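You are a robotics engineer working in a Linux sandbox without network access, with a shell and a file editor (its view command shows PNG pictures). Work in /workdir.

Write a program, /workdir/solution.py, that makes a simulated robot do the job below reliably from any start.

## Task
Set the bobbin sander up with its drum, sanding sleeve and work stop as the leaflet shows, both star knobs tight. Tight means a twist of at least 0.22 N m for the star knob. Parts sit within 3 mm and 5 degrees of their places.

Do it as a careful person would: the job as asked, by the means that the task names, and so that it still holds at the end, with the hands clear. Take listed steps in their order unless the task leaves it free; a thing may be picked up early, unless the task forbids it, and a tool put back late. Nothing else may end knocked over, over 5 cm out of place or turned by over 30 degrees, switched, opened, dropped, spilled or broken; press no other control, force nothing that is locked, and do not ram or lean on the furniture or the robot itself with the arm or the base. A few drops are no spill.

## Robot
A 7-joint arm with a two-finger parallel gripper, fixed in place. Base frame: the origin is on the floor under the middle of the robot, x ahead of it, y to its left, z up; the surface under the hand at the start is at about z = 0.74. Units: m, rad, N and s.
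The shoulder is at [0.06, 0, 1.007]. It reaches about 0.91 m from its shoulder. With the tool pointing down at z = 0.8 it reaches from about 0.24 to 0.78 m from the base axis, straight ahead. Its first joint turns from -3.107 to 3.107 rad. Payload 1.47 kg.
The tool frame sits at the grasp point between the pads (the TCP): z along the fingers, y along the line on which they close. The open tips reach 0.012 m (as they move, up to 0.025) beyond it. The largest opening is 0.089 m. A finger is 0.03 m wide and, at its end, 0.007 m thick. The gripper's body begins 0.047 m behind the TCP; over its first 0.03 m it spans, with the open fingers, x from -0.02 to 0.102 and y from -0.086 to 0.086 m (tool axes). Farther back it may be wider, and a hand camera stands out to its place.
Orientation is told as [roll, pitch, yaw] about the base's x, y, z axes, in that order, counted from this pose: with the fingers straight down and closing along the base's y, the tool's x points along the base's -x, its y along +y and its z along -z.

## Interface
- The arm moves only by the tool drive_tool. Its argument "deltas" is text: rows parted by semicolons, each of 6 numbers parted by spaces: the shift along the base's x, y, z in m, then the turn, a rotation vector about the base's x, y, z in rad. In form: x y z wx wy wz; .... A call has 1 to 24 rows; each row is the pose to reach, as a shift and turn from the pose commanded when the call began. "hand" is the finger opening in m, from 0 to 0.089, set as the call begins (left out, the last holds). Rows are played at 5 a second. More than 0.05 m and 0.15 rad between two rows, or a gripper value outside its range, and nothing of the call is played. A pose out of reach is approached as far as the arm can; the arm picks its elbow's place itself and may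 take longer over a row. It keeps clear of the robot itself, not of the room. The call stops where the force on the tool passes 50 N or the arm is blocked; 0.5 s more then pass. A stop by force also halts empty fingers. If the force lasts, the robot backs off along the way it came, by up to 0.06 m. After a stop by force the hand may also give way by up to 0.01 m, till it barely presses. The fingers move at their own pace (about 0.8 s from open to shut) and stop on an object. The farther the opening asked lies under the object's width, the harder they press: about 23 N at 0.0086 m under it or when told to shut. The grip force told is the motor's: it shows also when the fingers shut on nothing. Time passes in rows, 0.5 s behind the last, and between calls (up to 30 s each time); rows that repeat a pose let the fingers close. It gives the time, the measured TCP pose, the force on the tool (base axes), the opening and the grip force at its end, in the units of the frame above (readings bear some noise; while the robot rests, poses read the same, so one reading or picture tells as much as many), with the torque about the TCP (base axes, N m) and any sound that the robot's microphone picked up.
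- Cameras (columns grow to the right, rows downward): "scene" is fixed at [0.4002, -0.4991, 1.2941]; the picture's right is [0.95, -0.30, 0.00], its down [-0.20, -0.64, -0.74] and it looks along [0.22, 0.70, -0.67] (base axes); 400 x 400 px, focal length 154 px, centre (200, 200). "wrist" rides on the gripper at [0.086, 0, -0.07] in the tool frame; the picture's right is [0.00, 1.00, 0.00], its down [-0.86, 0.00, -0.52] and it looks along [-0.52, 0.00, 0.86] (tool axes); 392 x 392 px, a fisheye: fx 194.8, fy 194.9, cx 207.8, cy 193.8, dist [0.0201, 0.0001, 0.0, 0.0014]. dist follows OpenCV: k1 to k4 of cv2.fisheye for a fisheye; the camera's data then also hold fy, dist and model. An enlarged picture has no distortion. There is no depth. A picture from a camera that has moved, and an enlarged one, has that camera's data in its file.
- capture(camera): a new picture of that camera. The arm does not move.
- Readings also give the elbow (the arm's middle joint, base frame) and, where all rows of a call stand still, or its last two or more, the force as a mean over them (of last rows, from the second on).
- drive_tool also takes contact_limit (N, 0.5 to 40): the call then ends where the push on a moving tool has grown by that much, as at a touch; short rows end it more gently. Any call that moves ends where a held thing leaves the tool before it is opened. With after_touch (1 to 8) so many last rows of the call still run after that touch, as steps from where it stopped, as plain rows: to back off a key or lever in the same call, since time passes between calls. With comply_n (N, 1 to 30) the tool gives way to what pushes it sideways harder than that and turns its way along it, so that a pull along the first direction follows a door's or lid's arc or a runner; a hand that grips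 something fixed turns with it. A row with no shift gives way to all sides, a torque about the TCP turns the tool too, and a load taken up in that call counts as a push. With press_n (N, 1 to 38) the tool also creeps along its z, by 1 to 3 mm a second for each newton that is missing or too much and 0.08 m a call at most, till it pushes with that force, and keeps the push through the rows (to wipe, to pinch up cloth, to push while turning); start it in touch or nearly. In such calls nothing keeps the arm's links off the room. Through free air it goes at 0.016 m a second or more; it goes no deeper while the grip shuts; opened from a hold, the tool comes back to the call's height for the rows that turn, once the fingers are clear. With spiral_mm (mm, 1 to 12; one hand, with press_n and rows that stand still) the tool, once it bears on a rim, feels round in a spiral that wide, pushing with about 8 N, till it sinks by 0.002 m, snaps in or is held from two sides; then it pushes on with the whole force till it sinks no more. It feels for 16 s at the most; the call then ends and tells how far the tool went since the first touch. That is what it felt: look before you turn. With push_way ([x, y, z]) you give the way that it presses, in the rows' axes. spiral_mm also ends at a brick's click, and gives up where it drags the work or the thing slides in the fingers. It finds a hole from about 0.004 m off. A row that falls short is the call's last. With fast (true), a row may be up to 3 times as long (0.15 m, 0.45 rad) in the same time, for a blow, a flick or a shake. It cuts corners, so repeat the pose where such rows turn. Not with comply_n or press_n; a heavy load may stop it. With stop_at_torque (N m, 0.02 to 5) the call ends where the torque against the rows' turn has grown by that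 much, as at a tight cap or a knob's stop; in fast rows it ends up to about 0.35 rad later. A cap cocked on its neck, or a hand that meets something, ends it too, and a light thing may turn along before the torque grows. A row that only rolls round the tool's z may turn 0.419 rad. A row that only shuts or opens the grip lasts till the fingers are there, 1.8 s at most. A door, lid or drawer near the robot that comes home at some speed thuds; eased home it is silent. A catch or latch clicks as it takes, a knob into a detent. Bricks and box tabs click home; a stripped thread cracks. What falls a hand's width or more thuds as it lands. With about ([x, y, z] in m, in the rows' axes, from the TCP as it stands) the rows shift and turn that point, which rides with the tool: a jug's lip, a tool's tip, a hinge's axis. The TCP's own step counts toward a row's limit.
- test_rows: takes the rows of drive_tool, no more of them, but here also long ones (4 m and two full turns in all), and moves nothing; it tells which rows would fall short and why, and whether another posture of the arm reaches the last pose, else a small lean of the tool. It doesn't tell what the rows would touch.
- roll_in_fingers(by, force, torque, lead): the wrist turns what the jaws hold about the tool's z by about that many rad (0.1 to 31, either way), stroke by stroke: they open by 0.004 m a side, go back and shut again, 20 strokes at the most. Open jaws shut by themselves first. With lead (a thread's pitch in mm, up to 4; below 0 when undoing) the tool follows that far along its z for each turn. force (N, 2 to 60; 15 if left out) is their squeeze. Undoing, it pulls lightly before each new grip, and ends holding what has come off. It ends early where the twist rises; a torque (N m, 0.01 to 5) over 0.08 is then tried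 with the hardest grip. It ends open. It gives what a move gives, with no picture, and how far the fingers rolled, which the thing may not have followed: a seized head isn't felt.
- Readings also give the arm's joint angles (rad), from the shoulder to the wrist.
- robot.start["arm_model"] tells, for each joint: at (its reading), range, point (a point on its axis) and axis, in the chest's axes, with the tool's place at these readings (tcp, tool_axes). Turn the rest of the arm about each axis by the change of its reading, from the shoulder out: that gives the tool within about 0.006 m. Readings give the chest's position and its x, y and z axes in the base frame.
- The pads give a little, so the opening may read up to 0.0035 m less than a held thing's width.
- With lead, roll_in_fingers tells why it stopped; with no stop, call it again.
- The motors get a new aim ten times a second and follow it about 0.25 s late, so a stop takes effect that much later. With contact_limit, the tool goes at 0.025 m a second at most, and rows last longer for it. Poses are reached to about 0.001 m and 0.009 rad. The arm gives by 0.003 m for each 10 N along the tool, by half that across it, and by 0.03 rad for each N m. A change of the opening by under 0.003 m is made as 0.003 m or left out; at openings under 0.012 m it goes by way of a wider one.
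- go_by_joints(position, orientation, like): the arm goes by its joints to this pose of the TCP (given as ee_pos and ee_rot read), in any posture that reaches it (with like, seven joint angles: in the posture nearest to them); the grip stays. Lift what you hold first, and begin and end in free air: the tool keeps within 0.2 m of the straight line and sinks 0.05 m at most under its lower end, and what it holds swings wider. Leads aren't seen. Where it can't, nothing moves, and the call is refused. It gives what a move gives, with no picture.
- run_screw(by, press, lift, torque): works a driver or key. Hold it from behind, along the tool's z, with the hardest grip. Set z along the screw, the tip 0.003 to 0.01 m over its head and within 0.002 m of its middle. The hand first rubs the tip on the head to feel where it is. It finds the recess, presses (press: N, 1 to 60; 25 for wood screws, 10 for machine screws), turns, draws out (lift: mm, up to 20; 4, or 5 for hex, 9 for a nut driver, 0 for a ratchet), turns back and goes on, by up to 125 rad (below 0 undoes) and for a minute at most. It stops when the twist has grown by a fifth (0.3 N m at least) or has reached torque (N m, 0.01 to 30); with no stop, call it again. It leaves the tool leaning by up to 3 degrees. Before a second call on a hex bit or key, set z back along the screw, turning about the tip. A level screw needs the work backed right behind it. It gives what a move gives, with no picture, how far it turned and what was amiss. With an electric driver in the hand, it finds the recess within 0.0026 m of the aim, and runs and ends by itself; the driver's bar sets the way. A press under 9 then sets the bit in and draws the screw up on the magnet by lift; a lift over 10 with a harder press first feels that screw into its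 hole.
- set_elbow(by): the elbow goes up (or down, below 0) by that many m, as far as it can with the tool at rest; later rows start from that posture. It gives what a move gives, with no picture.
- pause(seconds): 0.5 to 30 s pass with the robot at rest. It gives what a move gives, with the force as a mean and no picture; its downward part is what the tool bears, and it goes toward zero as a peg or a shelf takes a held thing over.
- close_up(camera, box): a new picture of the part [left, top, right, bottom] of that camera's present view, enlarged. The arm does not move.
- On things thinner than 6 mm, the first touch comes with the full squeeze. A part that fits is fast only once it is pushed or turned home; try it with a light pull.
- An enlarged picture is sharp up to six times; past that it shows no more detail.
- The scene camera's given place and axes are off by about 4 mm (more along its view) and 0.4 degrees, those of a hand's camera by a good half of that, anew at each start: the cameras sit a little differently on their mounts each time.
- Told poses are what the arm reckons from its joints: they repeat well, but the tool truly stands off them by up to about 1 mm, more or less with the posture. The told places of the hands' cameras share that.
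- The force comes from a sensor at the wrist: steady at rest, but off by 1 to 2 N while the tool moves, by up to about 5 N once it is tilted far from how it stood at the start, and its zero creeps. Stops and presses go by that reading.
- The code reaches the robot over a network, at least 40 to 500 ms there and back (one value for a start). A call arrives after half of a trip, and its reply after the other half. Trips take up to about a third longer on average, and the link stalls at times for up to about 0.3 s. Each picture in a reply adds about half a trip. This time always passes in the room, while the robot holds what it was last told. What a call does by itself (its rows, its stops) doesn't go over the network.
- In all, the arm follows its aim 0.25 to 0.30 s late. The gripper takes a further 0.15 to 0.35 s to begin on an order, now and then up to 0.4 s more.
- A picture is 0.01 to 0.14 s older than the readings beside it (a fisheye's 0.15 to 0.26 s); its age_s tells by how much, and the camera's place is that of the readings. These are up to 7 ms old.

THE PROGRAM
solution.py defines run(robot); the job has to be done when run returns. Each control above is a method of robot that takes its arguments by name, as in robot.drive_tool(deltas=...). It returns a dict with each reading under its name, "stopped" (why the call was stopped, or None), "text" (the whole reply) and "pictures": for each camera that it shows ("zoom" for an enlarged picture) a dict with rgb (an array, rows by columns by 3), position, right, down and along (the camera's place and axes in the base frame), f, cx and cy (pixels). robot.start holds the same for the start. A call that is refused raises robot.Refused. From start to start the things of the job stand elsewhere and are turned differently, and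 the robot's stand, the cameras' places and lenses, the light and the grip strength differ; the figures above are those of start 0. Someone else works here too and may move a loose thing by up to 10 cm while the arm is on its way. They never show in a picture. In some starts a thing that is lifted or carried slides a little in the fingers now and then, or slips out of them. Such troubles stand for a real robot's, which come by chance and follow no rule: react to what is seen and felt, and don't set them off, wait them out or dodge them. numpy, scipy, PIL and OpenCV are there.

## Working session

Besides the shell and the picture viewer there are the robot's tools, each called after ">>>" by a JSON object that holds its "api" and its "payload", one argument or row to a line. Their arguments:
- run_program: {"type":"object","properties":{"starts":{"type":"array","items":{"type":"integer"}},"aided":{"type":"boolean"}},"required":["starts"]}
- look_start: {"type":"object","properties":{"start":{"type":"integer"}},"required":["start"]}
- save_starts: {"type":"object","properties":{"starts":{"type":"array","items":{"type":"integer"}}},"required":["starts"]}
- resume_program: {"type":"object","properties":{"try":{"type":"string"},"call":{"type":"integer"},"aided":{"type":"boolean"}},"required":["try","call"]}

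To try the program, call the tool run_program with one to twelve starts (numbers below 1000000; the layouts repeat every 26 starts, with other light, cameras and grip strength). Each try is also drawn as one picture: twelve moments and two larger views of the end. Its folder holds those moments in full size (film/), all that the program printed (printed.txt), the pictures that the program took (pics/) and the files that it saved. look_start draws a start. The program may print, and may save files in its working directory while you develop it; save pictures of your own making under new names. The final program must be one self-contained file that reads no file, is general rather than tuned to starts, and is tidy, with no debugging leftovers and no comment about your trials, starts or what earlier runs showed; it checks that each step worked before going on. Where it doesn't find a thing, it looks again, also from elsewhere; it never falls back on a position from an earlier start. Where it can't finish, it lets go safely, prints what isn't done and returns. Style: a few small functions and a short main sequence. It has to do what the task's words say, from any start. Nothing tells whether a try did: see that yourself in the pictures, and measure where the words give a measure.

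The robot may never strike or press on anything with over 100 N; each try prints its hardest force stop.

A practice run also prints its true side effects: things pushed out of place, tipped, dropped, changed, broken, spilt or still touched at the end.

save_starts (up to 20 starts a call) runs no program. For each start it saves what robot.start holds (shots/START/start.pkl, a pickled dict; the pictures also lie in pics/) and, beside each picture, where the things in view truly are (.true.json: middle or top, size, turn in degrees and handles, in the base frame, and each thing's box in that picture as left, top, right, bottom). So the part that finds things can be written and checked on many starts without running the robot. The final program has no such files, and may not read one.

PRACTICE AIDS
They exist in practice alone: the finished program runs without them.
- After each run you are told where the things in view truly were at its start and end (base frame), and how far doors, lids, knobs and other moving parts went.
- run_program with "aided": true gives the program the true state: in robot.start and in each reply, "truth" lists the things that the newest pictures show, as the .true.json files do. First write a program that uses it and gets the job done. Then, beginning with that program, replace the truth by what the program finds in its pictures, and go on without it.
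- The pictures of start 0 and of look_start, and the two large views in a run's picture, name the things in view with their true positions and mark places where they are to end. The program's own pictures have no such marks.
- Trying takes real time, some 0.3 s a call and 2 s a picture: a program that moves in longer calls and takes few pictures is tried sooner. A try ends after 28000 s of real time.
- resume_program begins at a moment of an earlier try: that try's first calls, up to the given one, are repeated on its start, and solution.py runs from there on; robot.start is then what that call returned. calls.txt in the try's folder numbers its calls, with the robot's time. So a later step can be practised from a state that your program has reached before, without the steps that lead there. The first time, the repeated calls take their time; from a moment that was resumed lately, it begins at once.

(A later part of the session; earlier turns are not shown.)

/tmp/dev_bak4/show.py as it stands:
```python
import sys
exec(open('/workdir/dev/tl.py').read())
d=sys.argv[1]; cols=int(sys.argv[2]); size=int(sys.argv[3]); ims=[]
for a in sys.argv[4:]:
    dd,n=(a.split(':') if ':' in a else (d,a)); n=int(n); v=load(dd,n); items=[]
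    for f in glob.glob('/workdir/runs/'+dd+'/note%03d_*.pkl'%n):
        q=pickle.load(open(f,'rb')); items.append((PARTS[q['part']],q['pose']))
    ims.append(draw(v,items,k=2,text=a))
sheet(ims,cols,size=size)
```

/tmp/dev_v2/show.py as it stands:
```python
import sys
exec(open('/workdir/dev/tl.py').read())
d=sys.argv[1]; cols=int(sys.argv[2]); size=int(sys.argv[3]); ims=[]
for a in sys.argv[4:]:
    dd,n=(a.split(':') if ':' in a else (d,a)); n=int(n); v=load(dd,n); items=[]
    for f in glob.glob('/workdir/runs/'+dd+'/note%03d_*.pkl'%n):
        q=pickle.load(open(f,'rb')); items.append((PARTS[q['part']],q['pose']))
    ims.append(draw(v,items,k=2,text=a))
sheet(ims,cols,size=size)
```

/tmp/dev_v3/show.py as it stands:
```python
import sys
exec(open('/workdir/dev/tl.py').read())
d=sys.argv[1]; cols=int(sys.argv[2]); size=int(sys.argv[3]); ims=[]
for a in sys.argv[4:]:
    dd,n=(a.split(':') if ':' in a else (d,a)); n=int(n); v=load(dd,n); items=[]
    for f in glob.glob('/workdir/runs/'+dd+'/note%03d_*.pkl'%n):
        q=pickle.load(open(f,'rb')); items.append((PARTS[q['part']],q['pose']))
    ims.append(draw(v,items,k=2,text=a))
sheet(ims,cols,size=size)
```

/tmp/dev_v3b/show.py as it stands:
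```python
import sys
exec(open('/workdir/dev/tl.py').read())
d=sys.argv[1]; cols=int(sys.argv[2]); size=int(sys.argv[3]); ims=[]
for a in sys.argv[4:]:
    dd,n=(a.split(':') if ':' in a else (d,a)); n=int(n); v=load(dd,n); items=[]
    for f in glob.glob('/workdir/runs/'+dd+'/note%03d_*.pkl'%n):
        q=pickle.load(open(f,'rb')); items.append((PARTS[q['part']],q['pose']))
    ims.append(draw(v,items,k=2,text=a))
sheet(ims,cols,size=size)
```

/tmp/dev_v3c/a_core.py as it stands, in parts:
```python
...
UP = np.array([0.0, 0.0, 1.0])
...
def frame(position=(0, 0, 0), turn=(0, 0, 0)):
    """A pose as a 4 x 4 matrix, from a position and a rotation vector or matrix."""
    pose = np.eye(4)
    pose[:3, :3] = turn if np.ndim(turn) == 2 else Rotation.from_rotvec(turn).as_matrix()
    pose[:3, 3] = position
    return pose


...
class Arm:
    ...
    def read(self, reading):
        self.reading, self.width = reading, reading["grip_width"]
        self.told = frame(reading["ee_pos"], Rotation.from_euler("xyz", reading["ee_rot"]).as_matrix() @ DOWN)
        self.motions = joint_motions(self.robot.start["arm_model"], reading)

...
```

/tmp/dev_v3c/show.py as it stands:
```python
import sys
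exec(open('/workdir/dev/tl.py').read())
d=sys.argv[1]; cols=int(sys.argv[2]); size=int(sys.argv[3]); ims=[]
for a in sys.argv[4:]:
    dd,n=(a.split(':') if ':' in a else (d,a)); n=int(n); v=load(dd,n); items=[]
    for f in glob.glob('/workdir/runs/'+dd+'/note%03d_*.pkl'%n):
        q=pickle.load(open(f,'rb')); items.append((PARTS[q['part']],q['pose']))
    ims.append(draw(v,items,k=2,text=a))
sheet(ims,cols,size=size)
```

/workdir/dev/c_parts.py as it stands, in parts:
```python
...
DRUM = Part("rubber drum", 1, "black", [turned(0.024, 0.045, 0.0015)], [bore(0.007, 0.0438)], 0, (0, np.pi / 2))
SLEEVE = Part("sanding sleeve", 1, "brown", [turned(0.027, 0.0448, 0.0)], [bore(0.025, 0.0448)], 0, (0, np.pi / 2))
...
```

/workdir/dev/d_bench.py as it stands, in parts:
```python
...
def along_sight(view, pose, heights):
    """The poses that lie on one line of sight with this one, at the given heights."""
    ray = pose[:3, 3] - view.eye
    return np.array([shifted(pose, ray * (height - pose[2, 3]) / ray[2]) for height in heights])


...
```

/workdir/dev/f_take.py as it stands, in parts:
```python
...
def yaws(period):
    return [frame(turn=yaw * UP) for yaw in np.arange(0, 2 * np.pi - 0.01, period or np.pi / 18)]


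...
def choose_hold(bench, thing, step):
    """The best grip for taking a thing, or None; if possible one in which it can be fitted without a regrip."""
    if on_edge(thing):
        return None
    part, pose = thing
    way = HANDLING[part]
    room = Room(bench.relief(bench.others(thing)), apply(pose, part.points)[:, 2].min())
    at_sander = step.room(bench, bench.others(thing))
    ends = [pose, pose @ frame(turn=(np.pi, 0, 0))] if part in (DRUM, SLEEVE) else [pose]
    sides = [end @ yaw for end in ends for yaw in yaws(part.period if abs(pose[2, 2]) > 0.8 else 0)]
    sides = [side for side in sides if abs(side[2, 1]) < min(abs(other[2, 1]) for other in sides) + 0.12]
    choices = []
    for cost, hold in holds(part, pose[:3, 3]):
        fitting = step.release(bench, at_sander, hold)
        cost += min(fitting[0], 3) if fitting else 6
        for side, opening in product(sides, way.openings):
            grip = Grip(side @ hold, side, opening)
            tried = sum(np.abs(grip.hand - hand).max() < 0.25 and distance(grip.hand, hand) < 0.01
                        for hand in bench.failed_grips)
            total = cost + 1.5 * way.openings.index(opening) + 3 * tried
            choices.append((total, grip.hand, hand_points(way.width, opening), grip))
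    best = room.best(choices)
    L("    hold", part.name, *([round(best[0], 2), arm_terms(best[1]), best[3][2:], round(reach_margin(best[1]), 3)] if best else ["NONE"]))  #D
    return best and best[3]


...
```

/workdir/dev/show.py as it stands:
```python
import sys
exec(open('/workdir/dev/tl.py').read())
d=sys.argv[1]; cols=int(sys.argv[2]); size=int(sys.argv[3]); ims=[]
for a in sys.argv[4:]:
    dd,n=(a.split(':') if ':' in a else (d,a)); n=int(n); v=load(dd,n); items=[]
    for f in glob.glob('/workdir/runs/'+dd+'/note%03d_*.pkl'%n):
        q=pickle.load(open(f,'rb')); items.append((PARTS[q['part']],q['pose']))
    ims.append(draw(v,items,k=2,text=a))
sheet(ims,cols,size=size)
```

```bash
cd /workdir; grep -n "between\|hold \|TROUBLE\|DROP\|close " runs/061_start49/log.txt | cut -c1-260 | sed -n 1,80p
```

```text
60:    hold washer 0.0 [ 0.4581  0.6223  0.7902  0.0758  0.7    -0.    ] (0.068,) 0.396
68:    close washer @42 [0.4324 0.2675 0.765 ] q=0.91 tilt=[0. 0.] | true [0.433, 0.268, 0.765] tilt 0 yaw -93.0 err=[-0.6 -0.5  0. ]
69:    hold washer 0.0 [ 0.4553  0.6223  0.7841  0.0758  0.6998 -0.    ] (0.068,) 0.396
76:    between washer @48 [0.4328 0.2675 0.765 ] q=0.94 tilt=[0. 0.] | true [0.433, 0.268, 0.765] tilt 0 yaw -93.0 err=[-0.2 -0.5  0. ]
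81:    DROP lower washer at [0.4167 0.143  0.7789] of 8 19
83:TROUBLE the lower washer was let go in practice
109:    hold washer 3.0 [ 0.3816  0.3881  0.7682 -0.9117  0.7     0.    ] (0.068,) 0.406
120:    close washer @72 [0.4144 0.1434 0.7547] q=0.75 tilt=[-16.5   2. ] | true [0.414, 0.143, 0.743] tilt 0 yaw -106.0 err=[ 0.4  0.4 11.7]
121:    hold washer 0.0 [ 0.3754  0.3979  0.772  -0.9673  0.9732 -0.1646] (0.068,) 0.431
129:    between washer @79 [0.4127 0.1421 0.7467] q=0.80 tilt=[-5.4 -6. ] | true [0.414, 0.143, 0.743] tilt 0 yaw -106.0 err=[-1.3 -0.9  3.7]
130:    hold washer 3.0 [0.3759 0.3738 0.7713 1.0866 0.8182 0.1076] (0.068,) 0.408
140:    between washer @88 [0.4148 0.1422 0.7433] q=0.88 tilt=[-0.5  0.5] | true [0.414, 0.143, 0.743] tilt 0 yaw -106.0 err=[ 0.8 -0.8  0.3]
144:TROUBLE the fingers did not close on the washer
175:    hold washer 3.0 [ 0.3878  0.3698  0.7681  0.852   0.7    -0.    ] (0.068,) 0.408
184:    close washer @112 [0.4216 0.1419 0.743 ] q=0.85 tilt=[-0.  0.] | true [0.422, 0.142, 0.743] tilt 0 yaw -109.0 err=[-0.4 -0.1  0. ]
185:    hold washer 3.0 [0.387  0.3695 0.7681 0.8522 0.7    0.0001] (0.068,) 0.409
192:    between washer @118 [0.422  0.1416 0.743 ] q=0.82 tilt=[0. 0.] | true [0.422, 0.142, 0.743] tilt 0 yaw -109.0 err=[ 0.  -0.4  0. ]
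220:    hold throat ring 0.0 [0.5557 0.511  0.7921 0.0128 0.8    0.0003] (0.034,) 0.309
228:    close throat ring @142 [0.5316 0.3068 0.766 ] q=0.99 tilt=[-0.  0.] | true [0.532, 0.307, 0.766] tilt 0 yaw -93.0 err=[-0.4 -0.2  0. ]
229:    hold throat ring 0.0 [0.5552 0.51   0.7929 0.0144 0.8006 0.001 ] (0.034,) 0.31
235:    between throat ring @147 [0.5317 0.3065 0.7661] q=0.95 tilt=[-0.1  0. ] | true [0.532, 0.307, 0.766] tilt 0 yaw -93.0 err=[-0.3 -0.5  0.1]
240:    DROP throat ring at [0.479  0.2416 0.7906] of 3 22
242:TROUBLE the throat ring was let go in practice
276:    hold throat ring 1.5 [ 0.4451  0.4884  0.7716 -0.4884  0.8003  0.    ] (0.026,) 0.395
285:    close throat ring @174 [0.4801 0.2371 0.7664] q=0.95 tilt=[-12.7   2.2] | true [0.48, 0.237, 0.766] tilt 12 yaw -107.0 err=[0.1 0.1 0.4]
286:    hold throat ring 0.0 [0.4442 0.4836 0.789  1.9883 0.6056 0.156 ] (0.034,) 0.236
297:    between throat ring @184 [0.4807 0.2376 0.766 ] q=0.92 tilt=[-12.7   2.2] | true [0.48, 0.237, 0.766] tilt 12 yaw -107.0 err=[0.7 0.6 0. ]
347:    hold rubber drum 0.0 [ 0.3858 -0.3374  0.8239 -0.0116 -0.0001 -0.0001] (0.07,) 0.332
361:    close rubber drum @223 [ 0.4236 -0.1282  0.785 ] q=0.94 tilt=[-0.1 -0.1] | true [0.424, -0.128, 0.785] tilt 0 yaw -177.0 err=[-0.4 -0.2  0. ]
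362:    hold rubber drum 0.0 [ 0.3855 -0.3392  0.824  -0.0099  0.0013 -0.0022] (0.07,) 0.333
369:    between rubber drum @229 [ 0.4234 -0.128   0.7851] q=0.91 tilt=[-0.1 -0.1] | true [0.424, -0.128, 0.785] tilt 0 yaw -177.0 err=[-0.6  0.   0.1]
375:    DROP rubber drum at [0.6049 0.0595 0.9325] of 17 19
377:TROUBLE the rubber drum was let go in practice
398:    hold sanding sleeve 0.7 [ 0.771  -0.415   0.8269  0.0659  0.3499 -0.    ] (0.074,) 0.033
408:    close sanding sleeve @251 [ 0.769  -0.3123  0.7849] q=0.90 tilt=[-0.3  0.1] | true [0.769, -0.312, 0.785] tilt 0 yaw -119.0 err=[-0.  -0.3 -0.1]
409:    hold sanding sleeve 0.7 [ 0.7704 -0.4153  0.827   0.0659  0.3558 -0.001 ] (0.074,) 0.035
416:    between sanding sleeve @257 [ 0.769  -0.3125  0.785 ] q=0.87 tilt=[-0.4  0. ] | true [0.769, -0.312, 0.785] tilt 0 yaw -119.0 err=[ 0.  -0.5 -0. ]
421:    DROP sanding sleeve at [ 0.7513 -0.2097  0.8275] of 6 28
423:TROUBLE the sanding sleeve was let go in practice
464:    hold sanding sleeve NONE
481:    close sanding sleeve @285 [ 0.7483 -0.1389  0.767 ] q=0.93 tilt=[-3.1 57.2] | true [0.748, -0.139, 0.767] tilt 90 yaw -177.0 err=[0.3 0.1 0. ]
482:    hold sanding sleeve NONE
489:TROUBLE the sanding sleeve had to be drawn clear
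522:    hold sanding sleeve NONE
536:    close sanding sleeve @310 [ 0.7308 -0.1572  0.767 ] q=0.93 tilt=[-3.  57.2] | true [0.731, -0.157, 0.767] tilt 90 yaw -177.0 err=[-0.2 -0.2  0. ]
537:    hold sanding sleeve 9.5 [ 0.6892 -0.2313  0.7792 -1.2877 -0.072   0.    ] (0.074,) 0.03
546:    between sanding sleeve @318 [ 0.7301 -0.1568  0.7671] q=0.77 tilt=[  3.  -57.2] | true [0.731, -0.157, 0.767] tilt 90 yaw -177.0 err=[-0.9  0.2  0.1]
550:TROUBLE the sanding sleeve needs another hold
560:    hold sanding sleeve 2.1 [ 0.543  -0.7526  0.7708  0.0544 -0.6708  0.    ] (0.074,) 0.012
604:    hold sanding sleeve 2.1 [ 0.543  -0.7526  0.7708  0.0544 -0.6708  0.    ] (0.074,) 0.012
613:    close sanding sleeve @359 [ 0.4237 -0.3444  0.7671] q=1.00 tilt=[-43.9  36.8] | true [0.424, -0.344, 0.766] tilt 90 yaw -130.0 err=[-0.3 -0.4  1.1]
614:    hold sanding sleeve 2.1 [ 0.543  -0.7534  0.7709  0.0558 -0.669   0.0001] (0.074,) 0.012
622:    between sanding sleeve @366 [ 0.4528 -0.369   0.7672] q=0.77 tilt=[ 43.8 -36.9] | true [0.424, -0.344, 0.766] tilt 90 yaw -130.0 err=[ 28.8 -25.    1.2]
623:    hold sanding sleeve NONE
631:TROUBLE the sanding sleeve had to be drawn clear
660:    hold sanding sleeve 2.1 [ 0.543  -0.7534  0.7709  0.0558 -0.669   0.0001] (0.074,) 0.012
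668:    close sanding sleeve @394 [ 0.4238 -0.3442  0.7671] q=1.00 tilt=[-43.9  36.8] | true [0.424, -0.344, 0.766] tilt 90 yaw -130.0 err=[-0.2 -0.2  1.1]
669:    hold sanding sleeve 2.1 [ 0.543  -0.753   0.7709  0.0552 -0.669   0.0001] (0.074,) 0.012
676:    between sanding sleeve @400 [ 0.4464 -0.3633  0.7672] q=0.78 tilt=[ 43.8 -36.9] | true [0.424, -0.344, 0.766] tilt 90 yaw -130.0 err=[ 22.4 -19.3   1.2]
677:    hold sanding sleeve 8.8 [ 0.4873 -0.7592  0.7715  0.0839  0.8757  0.0326] (0.074,) 0.365
685:    between sanding sleeve @407 [ 0.4465 -0.3634  0.7672] q=0.44 tilt=[-43.9  36.8] | true [0.424, -0.344, 0.766] tilt 90 yaw -130.0 err=[ 22.5 -19.4   1.2]
686:TROUBLE the sanding sleeve is not seen between the fingers
715:    hold sanding sleeve 9.5 [ 0.5311 -0.754   0.7794  0.0523 -0.0656  0.0209] (0.074,) 0.177
724:    close sanding sleeve @428 [ 0.4246 -0.3446  0.7671] q=0.82 tilt=[-43.9  36.8] | true [0.424, -0.344, 0.766] tilt 90 yaw -130.0 err=[ 0.6 -0.6  1.1]
725:    hold sanding sleeve 5.1 [ 0.5438 -0.7526  0.771   0.0548 -0.6685 -0.0001] (0.074,) 0.012
732:    between sanding sleeve @434 [ 0.4505 -0.3669  0.7672] q=0.74 tilt=[ 43.8 -36.9] | true [0.424, -0.344, 0.766] tilt 90 yaw -130.0 err=[ 26.5 -22.9   1.2]
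740:TROUBLE the sanding sleeve had to be drawn clear
768:    hold sanding sleeve 2.1 [ 0.5438 -0.7526  0.771   0.0548 -0.6685 -0.0001] (0.074,) 0.012
777:    close sanding sleeve @460 [ 0.4237 -0.3442  0.767 ] q=1.00 tilt=[-43.9  36.8] | true [0.424, -0.344, 0.766] tilt 90 yaw -130.0 err=[-0.3 -0.2  1. ]
778:    hold sanding sleeve 2.1 [ 0.5428 -0.7532  0.7709  0.0552 -0.6692  0.0002] (0.074,) 0.013
785:    between sanding sleeve @466 [ 0.4525 -0.369   0.7672] q=0.75 tilt=[ 43.9 -36.8] | true [0.424, -0.344, 0.766] tilt 90 yaw -130.0 err=[ 28.5 -25.    1.2]
786:    hold sanding sleeve NONE
794:TROUBLE the sanding sleeve had to be drawn clear
824:    hold sanding sleeve 2.1 [ 0.5428 -0.7532  0.7709  0.0552 -0.6692  0.0002] (0.074,) 0.013
834:    close sanding sleeve @494 [ 0.424  -0.3443  0.7671] q=1.00 tilt=[-43.9  36.8] | true [0.424, -0.344, 0.766] tilt 90 yaw -130.0 err=[-0.  -0.3  1.1]
835:    hold sanding sleeve 2.1 [ 0.5431 -0.7529  0.7709  0.0556 -0.6691  0.0002] (0.074,) 0.012
842:    between sanding sleeve @500 [ 0.4476 -0.3644  0.7672] q=0.76 tilt=[ 43.8 -36.9] | true [0.424, -0.344, 0.766] tilt 90 yaw -130.0 err=[ 23.6 -20.4   1.2]
843:    hold sanding sleeve NONE
851:TROUBLE the sanding sleeve had to be drawn clear
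881:    hold sanding sleeve 2.1 [ 0.5431 -0.7529  0.7709  0.0556 -0.6691  0.0002] (0.074,) 0.012
```

```bash
cd /workdir; python3 dev/show.py 061_start49 3 500 365 366 399 400 433 434
```

```text
(no output)
```

View /tmp/a.png

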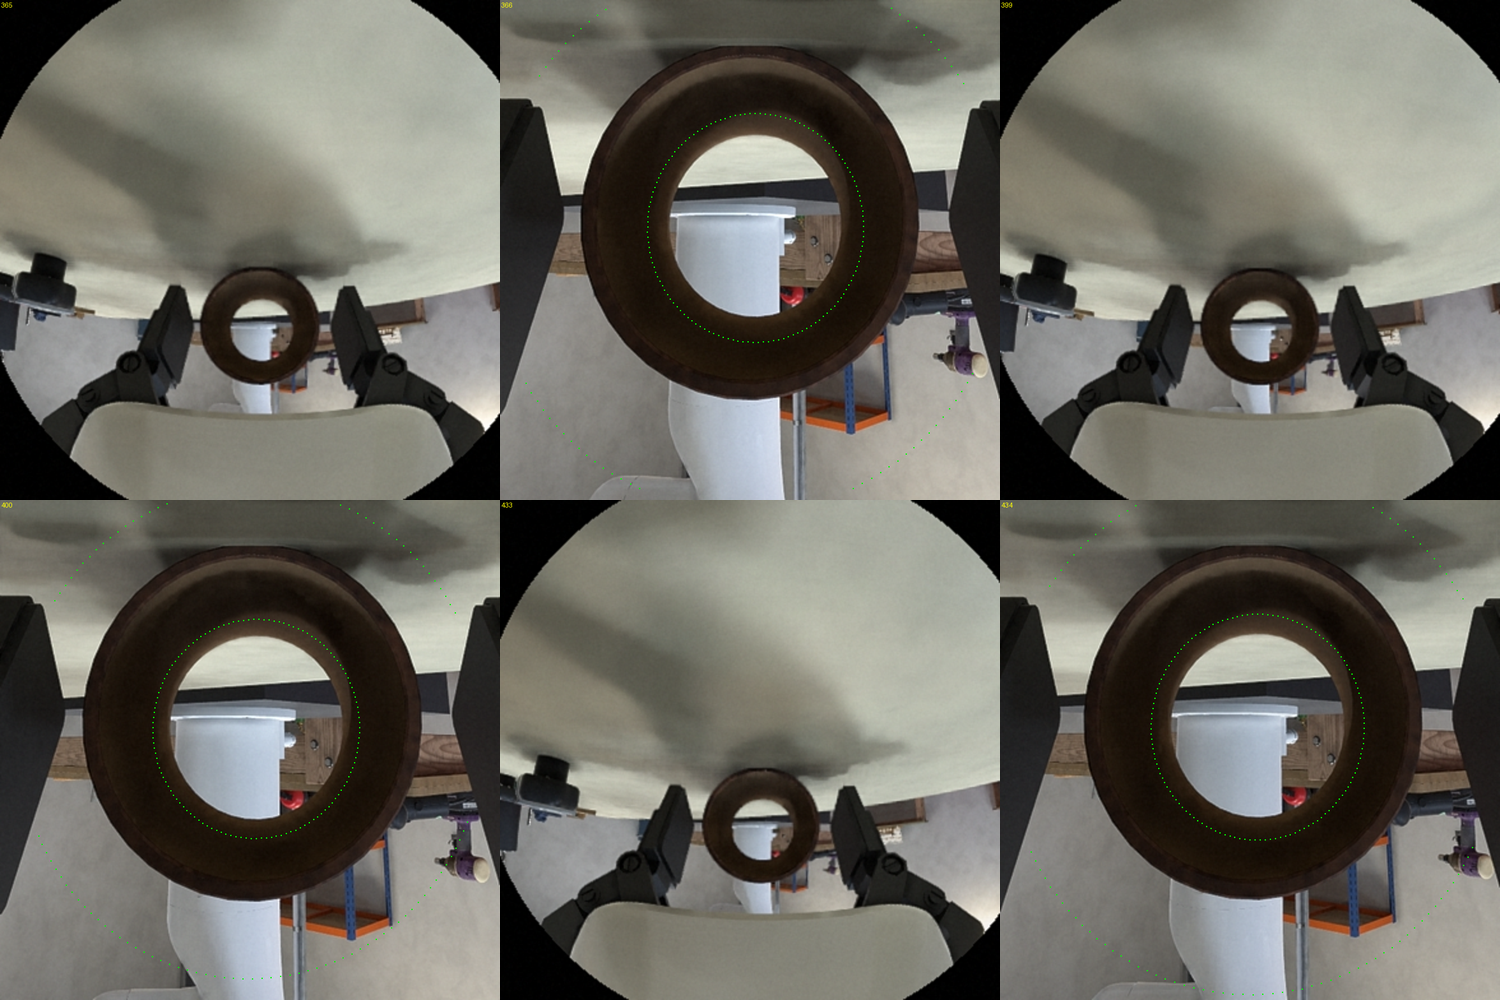

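```bash
cd /workdir; cp -r dev /tmp/dev_v3d; python3 - <<'E'
import re
p='dev/d_bench.py'; s=open(p).read()
old='''    """The poses that lie on one line of sight with this one, at the given heights."""
    ray = pose[:3, 3] - view.eye
'''
new='''    """The poses at these heights on one line of sight with this one; right over it if that line is nearly level."""
    ray = pose[:3, 3] - view.eye
    ray = ray if -ray[2] > 0.3 * np.linalg.norm(ray) else UP
'''
assert old in s; open(p,'w').write(s.replace(old,new))
p='dev/f_take.py'; s=open(p).read()
old='''    ends = [pose, pose @ frame(turn=(np.pi, 0, 0))] if part in (DRUM, SLEEVE) else [pose]
    sides = [end @ yaw for end in ends for yaw in yaws(part.period if abs(pose[2, 2]) > 0.8 else 0)]
'''
new='''    period = part.period if abs(pose[2, 2]) > 0.8 else 0
    if not period and abs(pose[2, 2]) < 0.99:
        pose = pose @ frame(turn=np.arctan2(pose[2, 1], pose[2, 0]) * UP)
    ends = [pose, pose @ frame(turn=(np.pi, 0, 0))] if part in (DRUM, SLEEVE) else [pose]
    sides = [end @ yaw for end in ends for yaw in yaws(period)]
'''
assert old in s; open(p,'w').write(s.replace(old,new))
E
cat /tmp/mc.py; grep -n "hold \|TROUBLE\|DROP\|close \|between\|guess\|unseen" runs/061_start43/log.txt | cut -c1-230 | sed -n 1,70p
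```

```text
# which resting poses on the plate leave no hold and no drag
import sys
exec(open('/workdir/dev/tl.py').read())
np.set_printoptions(precision=3,suppress=True,linewidth=200)
from collections import Counter
rng=np.random.default_rng(1); res=Counter()
runs=['059_start%d'%s for s in range(28,36)]
for si in map(int,sys.argv[1].split(',')):
  step=STEPS[si]; part=step.part; k=0
  while k<int(sys.argv[2]):
    r=runs[k%8]; B=bench_of(r); B.fitted=[Thing(s.part,B.sander@s.seat) for s in STEPS[:si]]
    tilt=rng.choice(part.tilts); turns=rest_turns(part,tilt); R=turns[rng.integers(len(turns))]
    rad,ang=rng.uniform(0.03,0.09),rng.uniform(0,7)
    c=np.array(step.seat[:3,3]); p=apply(B.sander,(c[0]+rad*np.cos(ang),c[1]+rad*np.sin(ang),0))
    if np.any(np.abs(apply(inverse(B.sander),p)[:2])>PLATE_HALF-0.01): continue
    pose=frame(p-(part.points@R[2]).min()*UP,R)
    if headroom(B.relief(B.fitted),apply(pose,part.bulk))<-0.001: continue
    k+=1; th=Thing(part,pose)
    if choose_hold(B,th,step): res[si,'hold']+=1; continue
    try: choose_drag(B,th); res[si,'drag']+=1
    except Trouble: res[si,'none']+=1; print(si,r,apply(inverse(B.sander),pose[:3,3]),round(tilt,2),flush=True)
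print(sorted(res.items()))
69:    hold washer 0.0 [ 0.4921  1.2736  0.7809 -1.0991  0.7     0.    ] (0.068,) 0.279
78:    close washer @44 [0.2065 0.469  0.765 ] q=0.79 tilt=[ 0. -0.] | true [0.207, 0.47, 0.765] tilt 0 yaw -38.0 err=[-0.5 -1.   0. ]
79:    hold washer 0.0 [ 0.4891  1.263   0.7841  0.8313  0.7001 -0.0001] (0.068,) 0.318
89:    between washer @53 [0.2082 0.4696 0.765 ] q=0.72 tilt=[0. 0.] | true [0.207, 0.47, 0.765] tilt 0 yaw -38.0 err=[ 1.2 -0.4  0. ]
94:    DROP lower washer at [0.398  0.4388 0.8913] of 16 20
96:TROUBLE the lower washer was let go in practice
126:    hold washer 3.0 [ 0.5595  0.9243  0.7941 -0.0516  0.7     0.    ] (0.068,) 0.299
139:    close washer @77 [0.3991 0.4466 0.769 ] q=0.81 tilt=[0. 0.] | true [0.399, 0.447, 0.769] tilt 0 yaw -111.0 err=[ 0.1 -0.4  0. ]
140:    hold washer 3.0 [ 0.5585  0.9216  0.7941 -0.0489  0.6998  0.0002] (0.068,) 0.3
146:    between washer @82 [0.399  0.4464 0.769 ] q=0.69 tilt=[0. 0.] | true [0.399, 0.447, 0.769] tilt 0 yaw -111.0 err=[-0.  -0.6  0. ]
182:    hold throat ring 0.0 [0.5879 1.3403 0.7922 0.0564 0.7999 0.0006] (0.034,) 0.278
191:    close throat ring @113 [0.2323 0.5733 0.766 ] q=0.91 tilt=[0. 0.] | true [0.232, 0.574, 0.766] tilt 0 yaw -38.0 err=[ 0.3 -0.7  0. ]
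192:    hold throat ring 0.0 [ 0.5887  1.3408  0.7929  0.0552  0.7999 -0.0003] (0.034,) 0.277
199:    between throat ring @119 [0.2322 0.5731 0.766 ] q=0.88 tilt=[0. 0.] | true [0.232, 0.574, 0.766] tilt 0 yaw -38.0 err=[ 0.2 -0.9  0. ]
205:    DROP throat ring at [0.4559 0.4713 0.8897] of 18 20
207:TROUBLE the throat ring was let go in practice
272:    hold throat ring 0.0 [ 0.6265  0.9448  0.7969 -0.4213  0.8001 -0.0001] (0.034,) 0.231
279:    unseen throat ring @159 [0.4505 0.477  0.7682] q=0.86 tilt=[ 6.  -9.7] | true [0.451, 0.478, 0.769] tilt 12 yaw -139.0 err=[-0.5 -1.  -0.8]
280:    hold throat ring 1.5 [ 0.5855  0.917   0.7972  0.5363  0.965  -0.1776] (0.026,) 0.25
290:    between throat ring @168 [0.4515 0.477  0.7684] q=0.72 tilt=[  6.2 -10. ] | true [0.451, 0.478, 0.769] tilt 12 yaw -139.0 err=[ 0.5 -1.  -0.6]
295:TROUBLE the arm stopped on its way: it fell short
347:    hold throat ring 0.0 [ 0.5271  0.3535  0.7709 -0.0044  0.8     0.    ] (0.034,) 0.329
358:    close throat ring @210 [0.5478 0.2189 0.744 ] q=0.95 tilt=[-0.  0.] | true [0.548, 0.219, 0.744] tilt 0 yaw 166.0 err=[-0.2 -0.1  0. ]
359:    hold throat ring 0.0 [0.5255 0.4916 0.7709 0.0326 0.7999 0.0008] (0.034,) 0.331
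366:    between throat ring @216 [0.5476 0.2185 0.744 ] q=0.80 tilt=[-0. -0.] | true [0.548, 0.219, 0.744] tilt 0 yaw 166.0 err=[-0.4 -0.5  0. ]
425:    hold rubber drum 0.0 [ 0.4028  0.7557  0.8239 -0.0576 -0.0002  0.0001] (0.07,) 0.316
434:    close rubber drum @262 [0.3528 0.276  0.785 ] q=0.91 tilt=[-0.1 -0.2] | true [0.353, 0.276, 0.785] tilt 0 yaw -24.0 err=[-0.2 -0.   0. ]
435:    hold rubber drum 0.0 [ 0.4022  0.7556  0.824  -0.0574  0.0032 -0.0019] (0.07,) 0.317
442:    between rubber drum @268 [0.3528 0.2759 0.7851] q=0.88 tilt=[-0.1 -0.2] | true [0.353, 0.276, 0.785] tilt 0 yaw -24.0 err=[-0.2 -0.1  0.1]
447:    DROP rubber drum at [0.369  0.3358 0.8303] of 8 15
449:TROUBLE the rubber drum was let go in practice
490:    hold rubber drum 2.1 [ 0.4402  0.7792  0.7685  1.4221 -0.6708  0.    ] (0.07,) 0.234
500:    close rubber drum @295 [0.3982 0.2736 0.7641] q=1.00 tilt=[-33.5  46.5] | true [0.398, 0.274, 0.764] tilt 90 yaw 36.0 err=[ 0.2 -0.4  0.1]
501:    hold rubber drum 9.5 [ 0.4337  0.6821  0.7762  1.5046 -0.0723  0.1081] (0.07,) 0.316
508:    between rubber drum @301 [0.3989 0.2742 0.7641] q=0.85 tilt=[-33.3  46.6] | true [0.398, 0.274, 0.764] tilt 90 yaw 36.0 err=[0.9 0.2 0.1]
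512:TROUBLE the rubber drum needs another hold
519:    hold rubber drum 8.8 [ 0.4916  0.4302  0.7691 -0.0811  0.8708 -0.    ] (0.07,) 0.361
562:    hold rubber drum 8.8 [ 0.4916  0.4302  0.7691 -0.0811  0.8708 -0.    ] (0.07,) 0.361
573:    close rubber drum @342 [0.5498 0.2173 0.7652] q=0.99 tilt=[53.6 20.2] | true [0.55, 0.218, 0.763] tilt 90 yaw -70.0 err=[-0.2 -0.7  2.2]
574:    hold rubber drum 9.5 [ 0.5362  0.4167  0.7774 -0.0539 -0.0424 -0.0403] (0.07,) 0.178
584:    between rubber drum @351 [0.5518 0.2186 0.7643] q=0.90 tilt=[53.7 20. ] | true [0.55, 0.218, 0.763] tilt 90 yaw -70.0 err=[1.8 0.6 1.3]
588:TROUBLE the rubber drum needs another hold
596:    hold rubber drum 8.8 [ 0.4916  0.4302  0.7691 -0.0811  0.8708 -0.    ] (0.07,) 0.361
638:    hold rubber drum 8.8 [ 0.4916  0.4302  0.7691 -0.0811  0.8708 -0.    ] (0.07,) 0.361
648:    close rubber drum @390 [0.5462 0.2182 0.7651] q=1.00 tilt=[53.8 19.7] | true [0.546, 0.219, 0.763] tilt 90 yaw -70.0 err=[ 0.2 -0.8  2.1]
649:    hold rubber drum 9.5 [ 0.5333  0.4188  0.7772 -0.0582 -0.0443 -0.134 ] (0.07,) 0.181
657:    between rubber drum @397 [0.5483 0.2188 0.7642] q=0.88 tilt=[53.8 19.8] | true [0.546, 0.219, 0.763] tilt 90 yaw -70.0 err=[ 2.3 -0.2  1.2]
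661:TROUBLE the rubber drum needs another hold
668:    hold rubber drum 8.8 [ 0.4916  0.4302  0.7691 -0.0811  0.8708 -0.    ] (0.07,) 0.361
712:    hold rubber drum 8.8 [ 0.4916  0.4302  0.7691 -0.0811  0.8708 -0.    ] (0.07,) 0.361
722:    close rubber drum @437 [0.5454 0.2175 0.7652] q=0.98 tilt=[53.8 19.7] | true [0.546, 0.218, 0.763] tilt 90 yaw -70.0 err=[-0.6 -0.5  2.2]
723:    hold rubber drum 9.5 [ 0.5323  0.4211  0.7774 -0.0689 -0.0432 -0.0036] (0.07,) 0.181
732:    between rubber drum @445 [0.5471 0.2183 0.7642] q=0.87 tilt=[53.8 19.6] | true [0.546, 0.218, 0.763] tilt 90 yaw -70.0 err=[1.1 0.3 1.2]
736:TROUBLE the rubber drum needs another hold
744:    hold rubber drum 8.8 [ 0.4916  0.4302  0.7691 -0.0811  0.8708 -0.    ] (0.07,) 0.361
786:    hold rubber drum 8.8 [ 0.4916  0.4302  0.7691 -0.0811  0.8708 -0.    ] (0.07,) 0.361
796:    close rubber drum @484 [0.5466 0.2184 0.7653] q=1.00 tilt=[53.9 19.4] | true [0.547, 0.219, 0.763] tilt 90 yaw -70.0 err=[-0.4 -0.6  2.3]
797:    hold rubber drum 9.5 [ 0.5337  0.4202  0.7774 -0.069  -0.041  -0.0671] (0.07,) 0.181
807:    between rubber drum @493 [0.548  0.219  0.7643] q=0.88 tilt=[53.9 19.4] | true [0.547, 0.219, 0.763] tilt 90 yaw -70.0 err=[1.  0.  1.3]
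811:TROUBLE the rubber drum needs another hold
818:    hold rubber drum 8.8 [ 0.4916  0.4302  0.7691 -0.0811  0.8708 -0.    ] (0.07,) 0.361
862:    hold rubber drum 8.8 [ 0.4916  0.4302  0.7691 -0.0811  0.8708 -0.    ] (0.07,) 0.361
872:    close rubber drum @533 [0.5465 0.2181 0.7655] q=0.97 tilt=[53.9 19.4] | true [0.547, 0.219, 0.763] tilt 90 yaw -70.0 err=[-0.5 -0.9  2.5]
873:    hold rubber drum 9.5 [ 0.5335  0.4207  0.7777 -0.0735 -0.0349 -0.0311] (0.07,) 0.183
883:    between rubber drum @542 [0.5484 0.2192 0.7643] q=0.89 tilt=[53.9 19.3] | true [0.547, 0.219, 0.763] tilt 90 yaw -70.0 err=[1.4 0.2 1.3]
887:TROUBLE the rubber drum needs another hold
895:    hold rubber drum 8.8 [ 0.4916  0.4302  0.7691 -0.0811  0.8708 -0.    ] (0.07,) 0.361
936:    hold rubber drum 8.8 [ 0.4916  0.4302  0.7691 -0.0811  0.8708 -0.    ] (0.07,) 0.361
946:    close rubber drum @580 [0.5459 0.218  0.7652] q=0.99 tilt=[53.7 19.8] | true [0.546, 0.219, 0.763] tilt 90 yaw -70.0 err=[-0.1 -1.   2.2]
947:    hold rubber drum 9.5 [ 0.533   0.4219  0.7774 -0.0688 -0.0419  0.0089] (0.07,) 0.181
```

```bash
cd /workdir; for r in 061_start50 061_start44 059_start32; do echo == $r; grep -n "hold \|TROUBLE\|DROP\|close \|between\|guess\|unseen\|NOTE" runs/$r/log.txt | cut -c1-200 | grep -i "washer" | head -30; done
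```

```text
== 061_start50
57:    hold washer 0.0 [ 0.6346  0.8863  0.7821  0.1609  0.7    -0.    ] (0.068,) 0.221
66:    close washer @41 [0.4626 0.493  0.765 ] q=0.85 tilt=[0. 0.] | true [0.463, 0.494, 0.765] tilt 0 yaw -117.0 err=[-0.4 -1.   0. ]
67:    hold washer 0.0 [ 0.6332  0.886   0.7841 -0.0133  0.6998  0.    ] (0.068,) 0.225
75:    between washer @48 [0.4628 0.4932 0.765 ] q=0.86 tilt=[0. 0.] | true [0.463, 0.494, 0.765] tilt 0 yaw -117.0 err=[-0.2 -0.8  0. ]
80:    DROP lower washer at [0.4263 0.3135 0.7943] of 7 21
82:TROUBLE the lower washer was let go in practice
87:    NOTE drum washer [0.424, 0.312, 0.757] tilt 32
88:    NOTE drum washer [0.424, 0.312, 0.757] tilt 32
106:    hold washer 0.0 [0.7203 0.9105 0.7842 0.6603 0.7    0.0001] (0.068,) 0.111
115:    close washer @72 [0.5023 0.5718 0.765 ] q=0.89 tilt=[-0.  0.] | true [0.503, 0.572, 0.765] tilt 0 yaw -117.0 err=[-0.7 -0.2  0. ]
116:    hold washer 0.0 [0.7203 0.9096 0.7841 0.6613 0.7    0.0002] (0.068,) 0.111
123:    between washer @78 [0.5029 0.572  0.765 ] q=0.89 tilt=[-0.  0.] | true [0.503, 0.572, 0.765] tilt 0 yaw -117.0 err=[-0.1 -0.   0. ]
128:TROUBLE the washer slipped out of the fingers
133:    NOTE drum washer [0.503, 0.573, 0.765] tilt 0
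134:    NOTE drum washer [0.424, 0.312, 0.757] tilt 32
135:    NOTE drum washer [0.503, 0.573, 0.765] tilt 0
136:    NOTE drum washer [0.424, 0.312, 0.757] tilt 32
163:    guess washer @101 [0.6427 0.3237 0.769 ] q=0.25 tilt=[-0.  0.] | true [0.424, 0.312, 0.757] tilt 32 yaw -119.0 err=[218.7  11.7  12. ]
173:    hold washer 3.0 [ 0.7249  0.9136  0.7841  0.1336  0.7    -0.    ] (0.068,) 0.133
179:    close washer @109 [0.5027 0.5724 0.765 ] q=0.80 tilt=[0. 0.] | true [0.503, 0.573, 0.765] tilt 0 yaw -116.0 err=[-0.3 -0.6  0. ]
180:    hold washer 0.0 [ 0.7204  0.9119  0.7841  0.1352  0.6998 -0.0002] (0.068,) 0.138
186:    between washer @114 [0.5027 0.5721 0.765 ] q=0.88 tilt=[0. 0.] | true [0.503, 0.573, 0.765] tilt 0 yaw -116.0 err=[-0.3 -0.9  0. ]
251:    NOTE drum washer [0.555, 0.21, 0.753] tilt 0
253:    NOTE drum washer [0.424, 0.312, 0.757] tilt 32
254:    NOTE drum washer [0.555, 0.21, 0.753] tilt 0
256:    NOTE drum washer [0.424, 0.312, 0.757] tilt 32
282:    guess washer @174 [0.6416 0.3308 0.769 ] q=0.10 tilt=[0. 0.] | true [0.555, 0.21, 0.753] tilt 0 yaw -130.0 err=[ 86.6 120.8  16. ]
459:    NOTE drum washer [0.555, 0.21, 0.753] tilt 0
463:    NOTE drum washer [0.424, 0.312, 0.757] tilt 32
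467:    NOTE drum washer [0.424, 0.312, 0.757] tilt 32
== 061_start44
62:    hold washer 3.0 [0.5732 0.5114 0.7826 0.1867 0.7    0.    ] (0.068,) 0.281
71:    close washer @43 [0.5603 0.2803 0.765 ] q=0.80 tilt=[0. 0.] | true [0.561, 0.28, 0.765] tilt 0 yaw -75.0 err=[-0.7  0.3  0. ]
72:    hold washer 0.0 [ 0.5702  0.5116  0.7841 -0.1625  0.6999  0.0001] (0.068,) 0.285
82:    between washer @52 [0.5605 0.2807 0.765 ] q=0.72 tilt=[-0. -0.] | true [0.561, 0.28, 0.765] tilt 0 yaw -75.0 err=[-0.5  0.7  0. ]
87:    DROP lower washer at [0.4821 0.1755 0.796 ] of 4 16
89:TROUBLE the lower washer was let go in practice
94:    NOTE drum washer [0.475, 0.178, 0.757] tilt 33
95:    NOTE drum washer [0.475, 0.178, 0.757] tilt 33
109:    guess washer @67 [ 0.5195 -0.0538  0.769 ] q=0.20 tilt=[0. 0.] | true [0.475, 0.178, 0.757] tilt 33 yaw -79.0 err=[  44.5 -231.8   12. ]
111:    guess washer @68 [ 0.52   -0.0069  0.769 ] q=0.20 tilt=[-0. -0.] | true [0.475, 0.178, 0.757] tilt 33 yaw -79.0 err=[  45.  -184.9   12. ]
122:    guess washer @73 [ 0.52   -0.0304  0.769 ] q=0.25 tilt=[-0.  0.] | true [0.475, 0.178, 0.757] tilt 33 yaw -79.0 err=[  45.  -208.4   12. ]
123:    hold washer 0.0 [0.599  0.656  0.7806 0.0422 0.6999 0.0001] (0.068,) 0.257
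136:    guess washer @78 [0.6228 0.1858 0.769 ] q=0.13 tilt=[0. 0.] | true [0.475, 0.178, 0.757] tilt 33 yaw -79.0 err=[147.8   7.8  12. ]
138:    close washer @79 [0.5379 0.3655 0.765 ] q=0.82 tilt=[-0. -0.] | true [0.539, 0.365, 0.765] tilt 0 yaw -75.0 err=[-1.1  0.5  0. ]
139:    hold washer 0.0 [ 0.5984  0.6526  0.7841  0.0455  0.7001 -0.0001] (0.068,) 0.259
145:    between washer @84 [0.5379 0.3652 0.765 ] q=0.90 tilt=[0. 0.] | true [0.539, 0.365, 0.765] tilt 0 yaw -75.0 err=[-1.1  0.2  0. ]
214:    NOTE drum washer [0.605, 0.06, 0.753] tilt 0
216:    NOTE drum washer [0.475, 0.178, 0.757] tilt 33
217:    NOTE drum washer [0.605, 0.06, 0.753] tilt 0
219:    NOTE drum washer [0.475, 0.178, 0.757] tilt 33
233:    guess washer @138 [ 0.5196 -0.054   0.769 ] q=0.22 tilt=[-0.  0.] | true [0.605, 0.06, 0.753] tilt 0 yaw -93.0 err=[ -85.4 -114.    16. ]
235:    guess washer @139 [ 0.5201 -0.0068  0.769 ] q=0.16 tilt=[-0. -0.] | true [0.605, 0.06, 0.753] tilt 0 yaw -93.0 err=[-84.9 -66.8  16. ]
250:    guess washer @147 [ 0.5199 -0.0306  0.769 ] q=0.26 tilt=[-0.  0.] | true [0.605, 0.06, 0.753] tilt 0 yaw -93.0 err=[-85.1 -90.6  16. ]
263:    guess washer @152 [ 0.5187 -0.0085  0.769 ] q=0.34 tilt=[-0.  0.] | true [0.605, 0.06, 0.753] tilt 0 yaw -93.0 err=[-86.3 -68.5  16. ]
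274:    guess washer @158 [ 0.4546 -0.1515  0.743 ] q=0.65 tilt=[ 0. -0.] | true [0.605, 0.06, 0.753] tilt 0 yaw -93.0 err=[-150.4 -211.5  -10. ]
276:    guess washer @159 [ 0.5125 -0.0058  0.769 ] q=0.31 tilt=[-0. -0.] | true [0.605, 0.06, 0.753] tilt 0 yaw -93.0 err=[-92.5 -65.8  16. ]
291:    guess washer @164 [ 0.5195 -0.0551  0.769 ] q=0.17 tilt=[0. 0.] | true [0.605, 0.06, 0.753] tilt 0 yaw -93.0 err=[ -85.5 -115.1   16. ]
385:    guess washer @220 [ 0.5192 -0.0349  0.769 ] q=0.19 tilt=[-0. -0.] | true [0.605, 0.06, 0.753] tilt 0 yaw -93.0 err=[-85.8 -94.9  16. ]
407:    NOTE drum washer [0.605, 0.06, 0.753] tilt 0
410:    NOTE drum washer [0.475, 0.178, 0.757] tilt 33
== 059_start32
63:    hold washer 0.0 [0.6266 1.1184 0.7801 0.4524 0.7    0.    ] (0.068,) 0.218
73:    close washer @45 [0.3337 0.5648 0.765 ] q=0.84 tilt=[-0.  0.] | true [0.334, 0.565, 0.765] tilt 0 yaw -30.0 err=[-0.3 -0.2  0. ]
74:    hold washer 0.0 [0.6246 1.1172 0.7841 0.4536 0.6998 0.    ] (0.068,) 0.22
81:    between washer @51 [0.3343 0.5647 0.765 ] q=0.83 tilt=[-0.  0.] | true [0.334, 0.565, 0.765] tilt 0 yaw -30.0 err=[ 0.3 -0.3  0. ]
86:    DROP lower washer at [0.366  0.3972 0.7946] of 8 15
88:TROUBLE the lower washer was let go in practice
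93:    NOTE drum washer [0.353, 0.389, 0.757] tilt 32
94:    NOTE drum washer [0.353, 0.389, 0.757] tilt 32
111:    hold washer 0.0 [ 0.6378  1.2607  0.7812 -0.2134  0.7     0.0002] (0.068,) 0.217
125:    close washer @77 [0.2576 0.6095 0.765 ] q=0.86 tilt=[-0. -0.] | true [0.258, 0.61, 0.765] tilt 0 yaw -30.0 err=[-0.4 -0.5  0. ]
126:    hold washer 0.0 [ 0.6375  1.2575  0.7841 -0.0357  0.7     0.0001] (0.068,) 0.22
133:    between washer @83 [0.258  0.6092 0.765 ] q=0.93 tilt=[0. 0.] | true [0.258, 0.61, 0.765] tilt 0 yaw -30.0 err=[ 0.  -0.8  0. ]
138:TROUBLE the washer slipped out of the fingers
144:    NOTE drum washer [0.266, 0.523, 0.743] tilt 0
145:    NOTE drum washer [0.353, 0.389, 0.757] tilt 32
146:    NOTE drum washer [0.266, 0.523, 0.743] tilt 0
147:    NOTE drum washer [0.353, 0.389, 0.757] tilt 32
163:    hold washer NONE
173:    close washer @107 [0.2651 0.5226 0.743 ] q=0.79 tilt=[-0.  0.] | true [0.266, 0.523, 0.743] tilt 0 yaw -38.0 err=[-0.9 -0.4  0. ]
174:    hold washer 3.0 [ 0.5591  1.1975  0.7681 -0.1501  0.6999  0.0002] (0.068,) 0.292
182:    between washer @114 [0.2654 0.5222 0.743 ] q=0.94 tilt=[0. 0.] | true [0.266, 0.523, 0.743] tilt 0 yaw -38.0 err=[-0.6 -0.8  0. ]
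246:    NOTE drum washer [0.353, 0.389, 0.757] tilt 32
248:    NOTE drum washer [0.353, 0.389, 0.757] tilt 32
312:    NOTE drum washer [0.353, 0.389, 0.757] tilt 32
314:    NOTE drum washer [0.353, 0.389, 0.757] tilt 32
356:    NOTE drum washer [0.353, 0.389, 0.757] tilt 32
358:    NOTE drum washer [0.353, 0.389, 0.757] tilt 32
403:    NOTE drum washer [0.353, 0.389, 0.757] tilt 32
405:    NOTE drum washer [0.353, 0.389, 0.757] tilt 32
446:    NOTE drum washer [0.353, 0.389, 0.757] tilt 32
```

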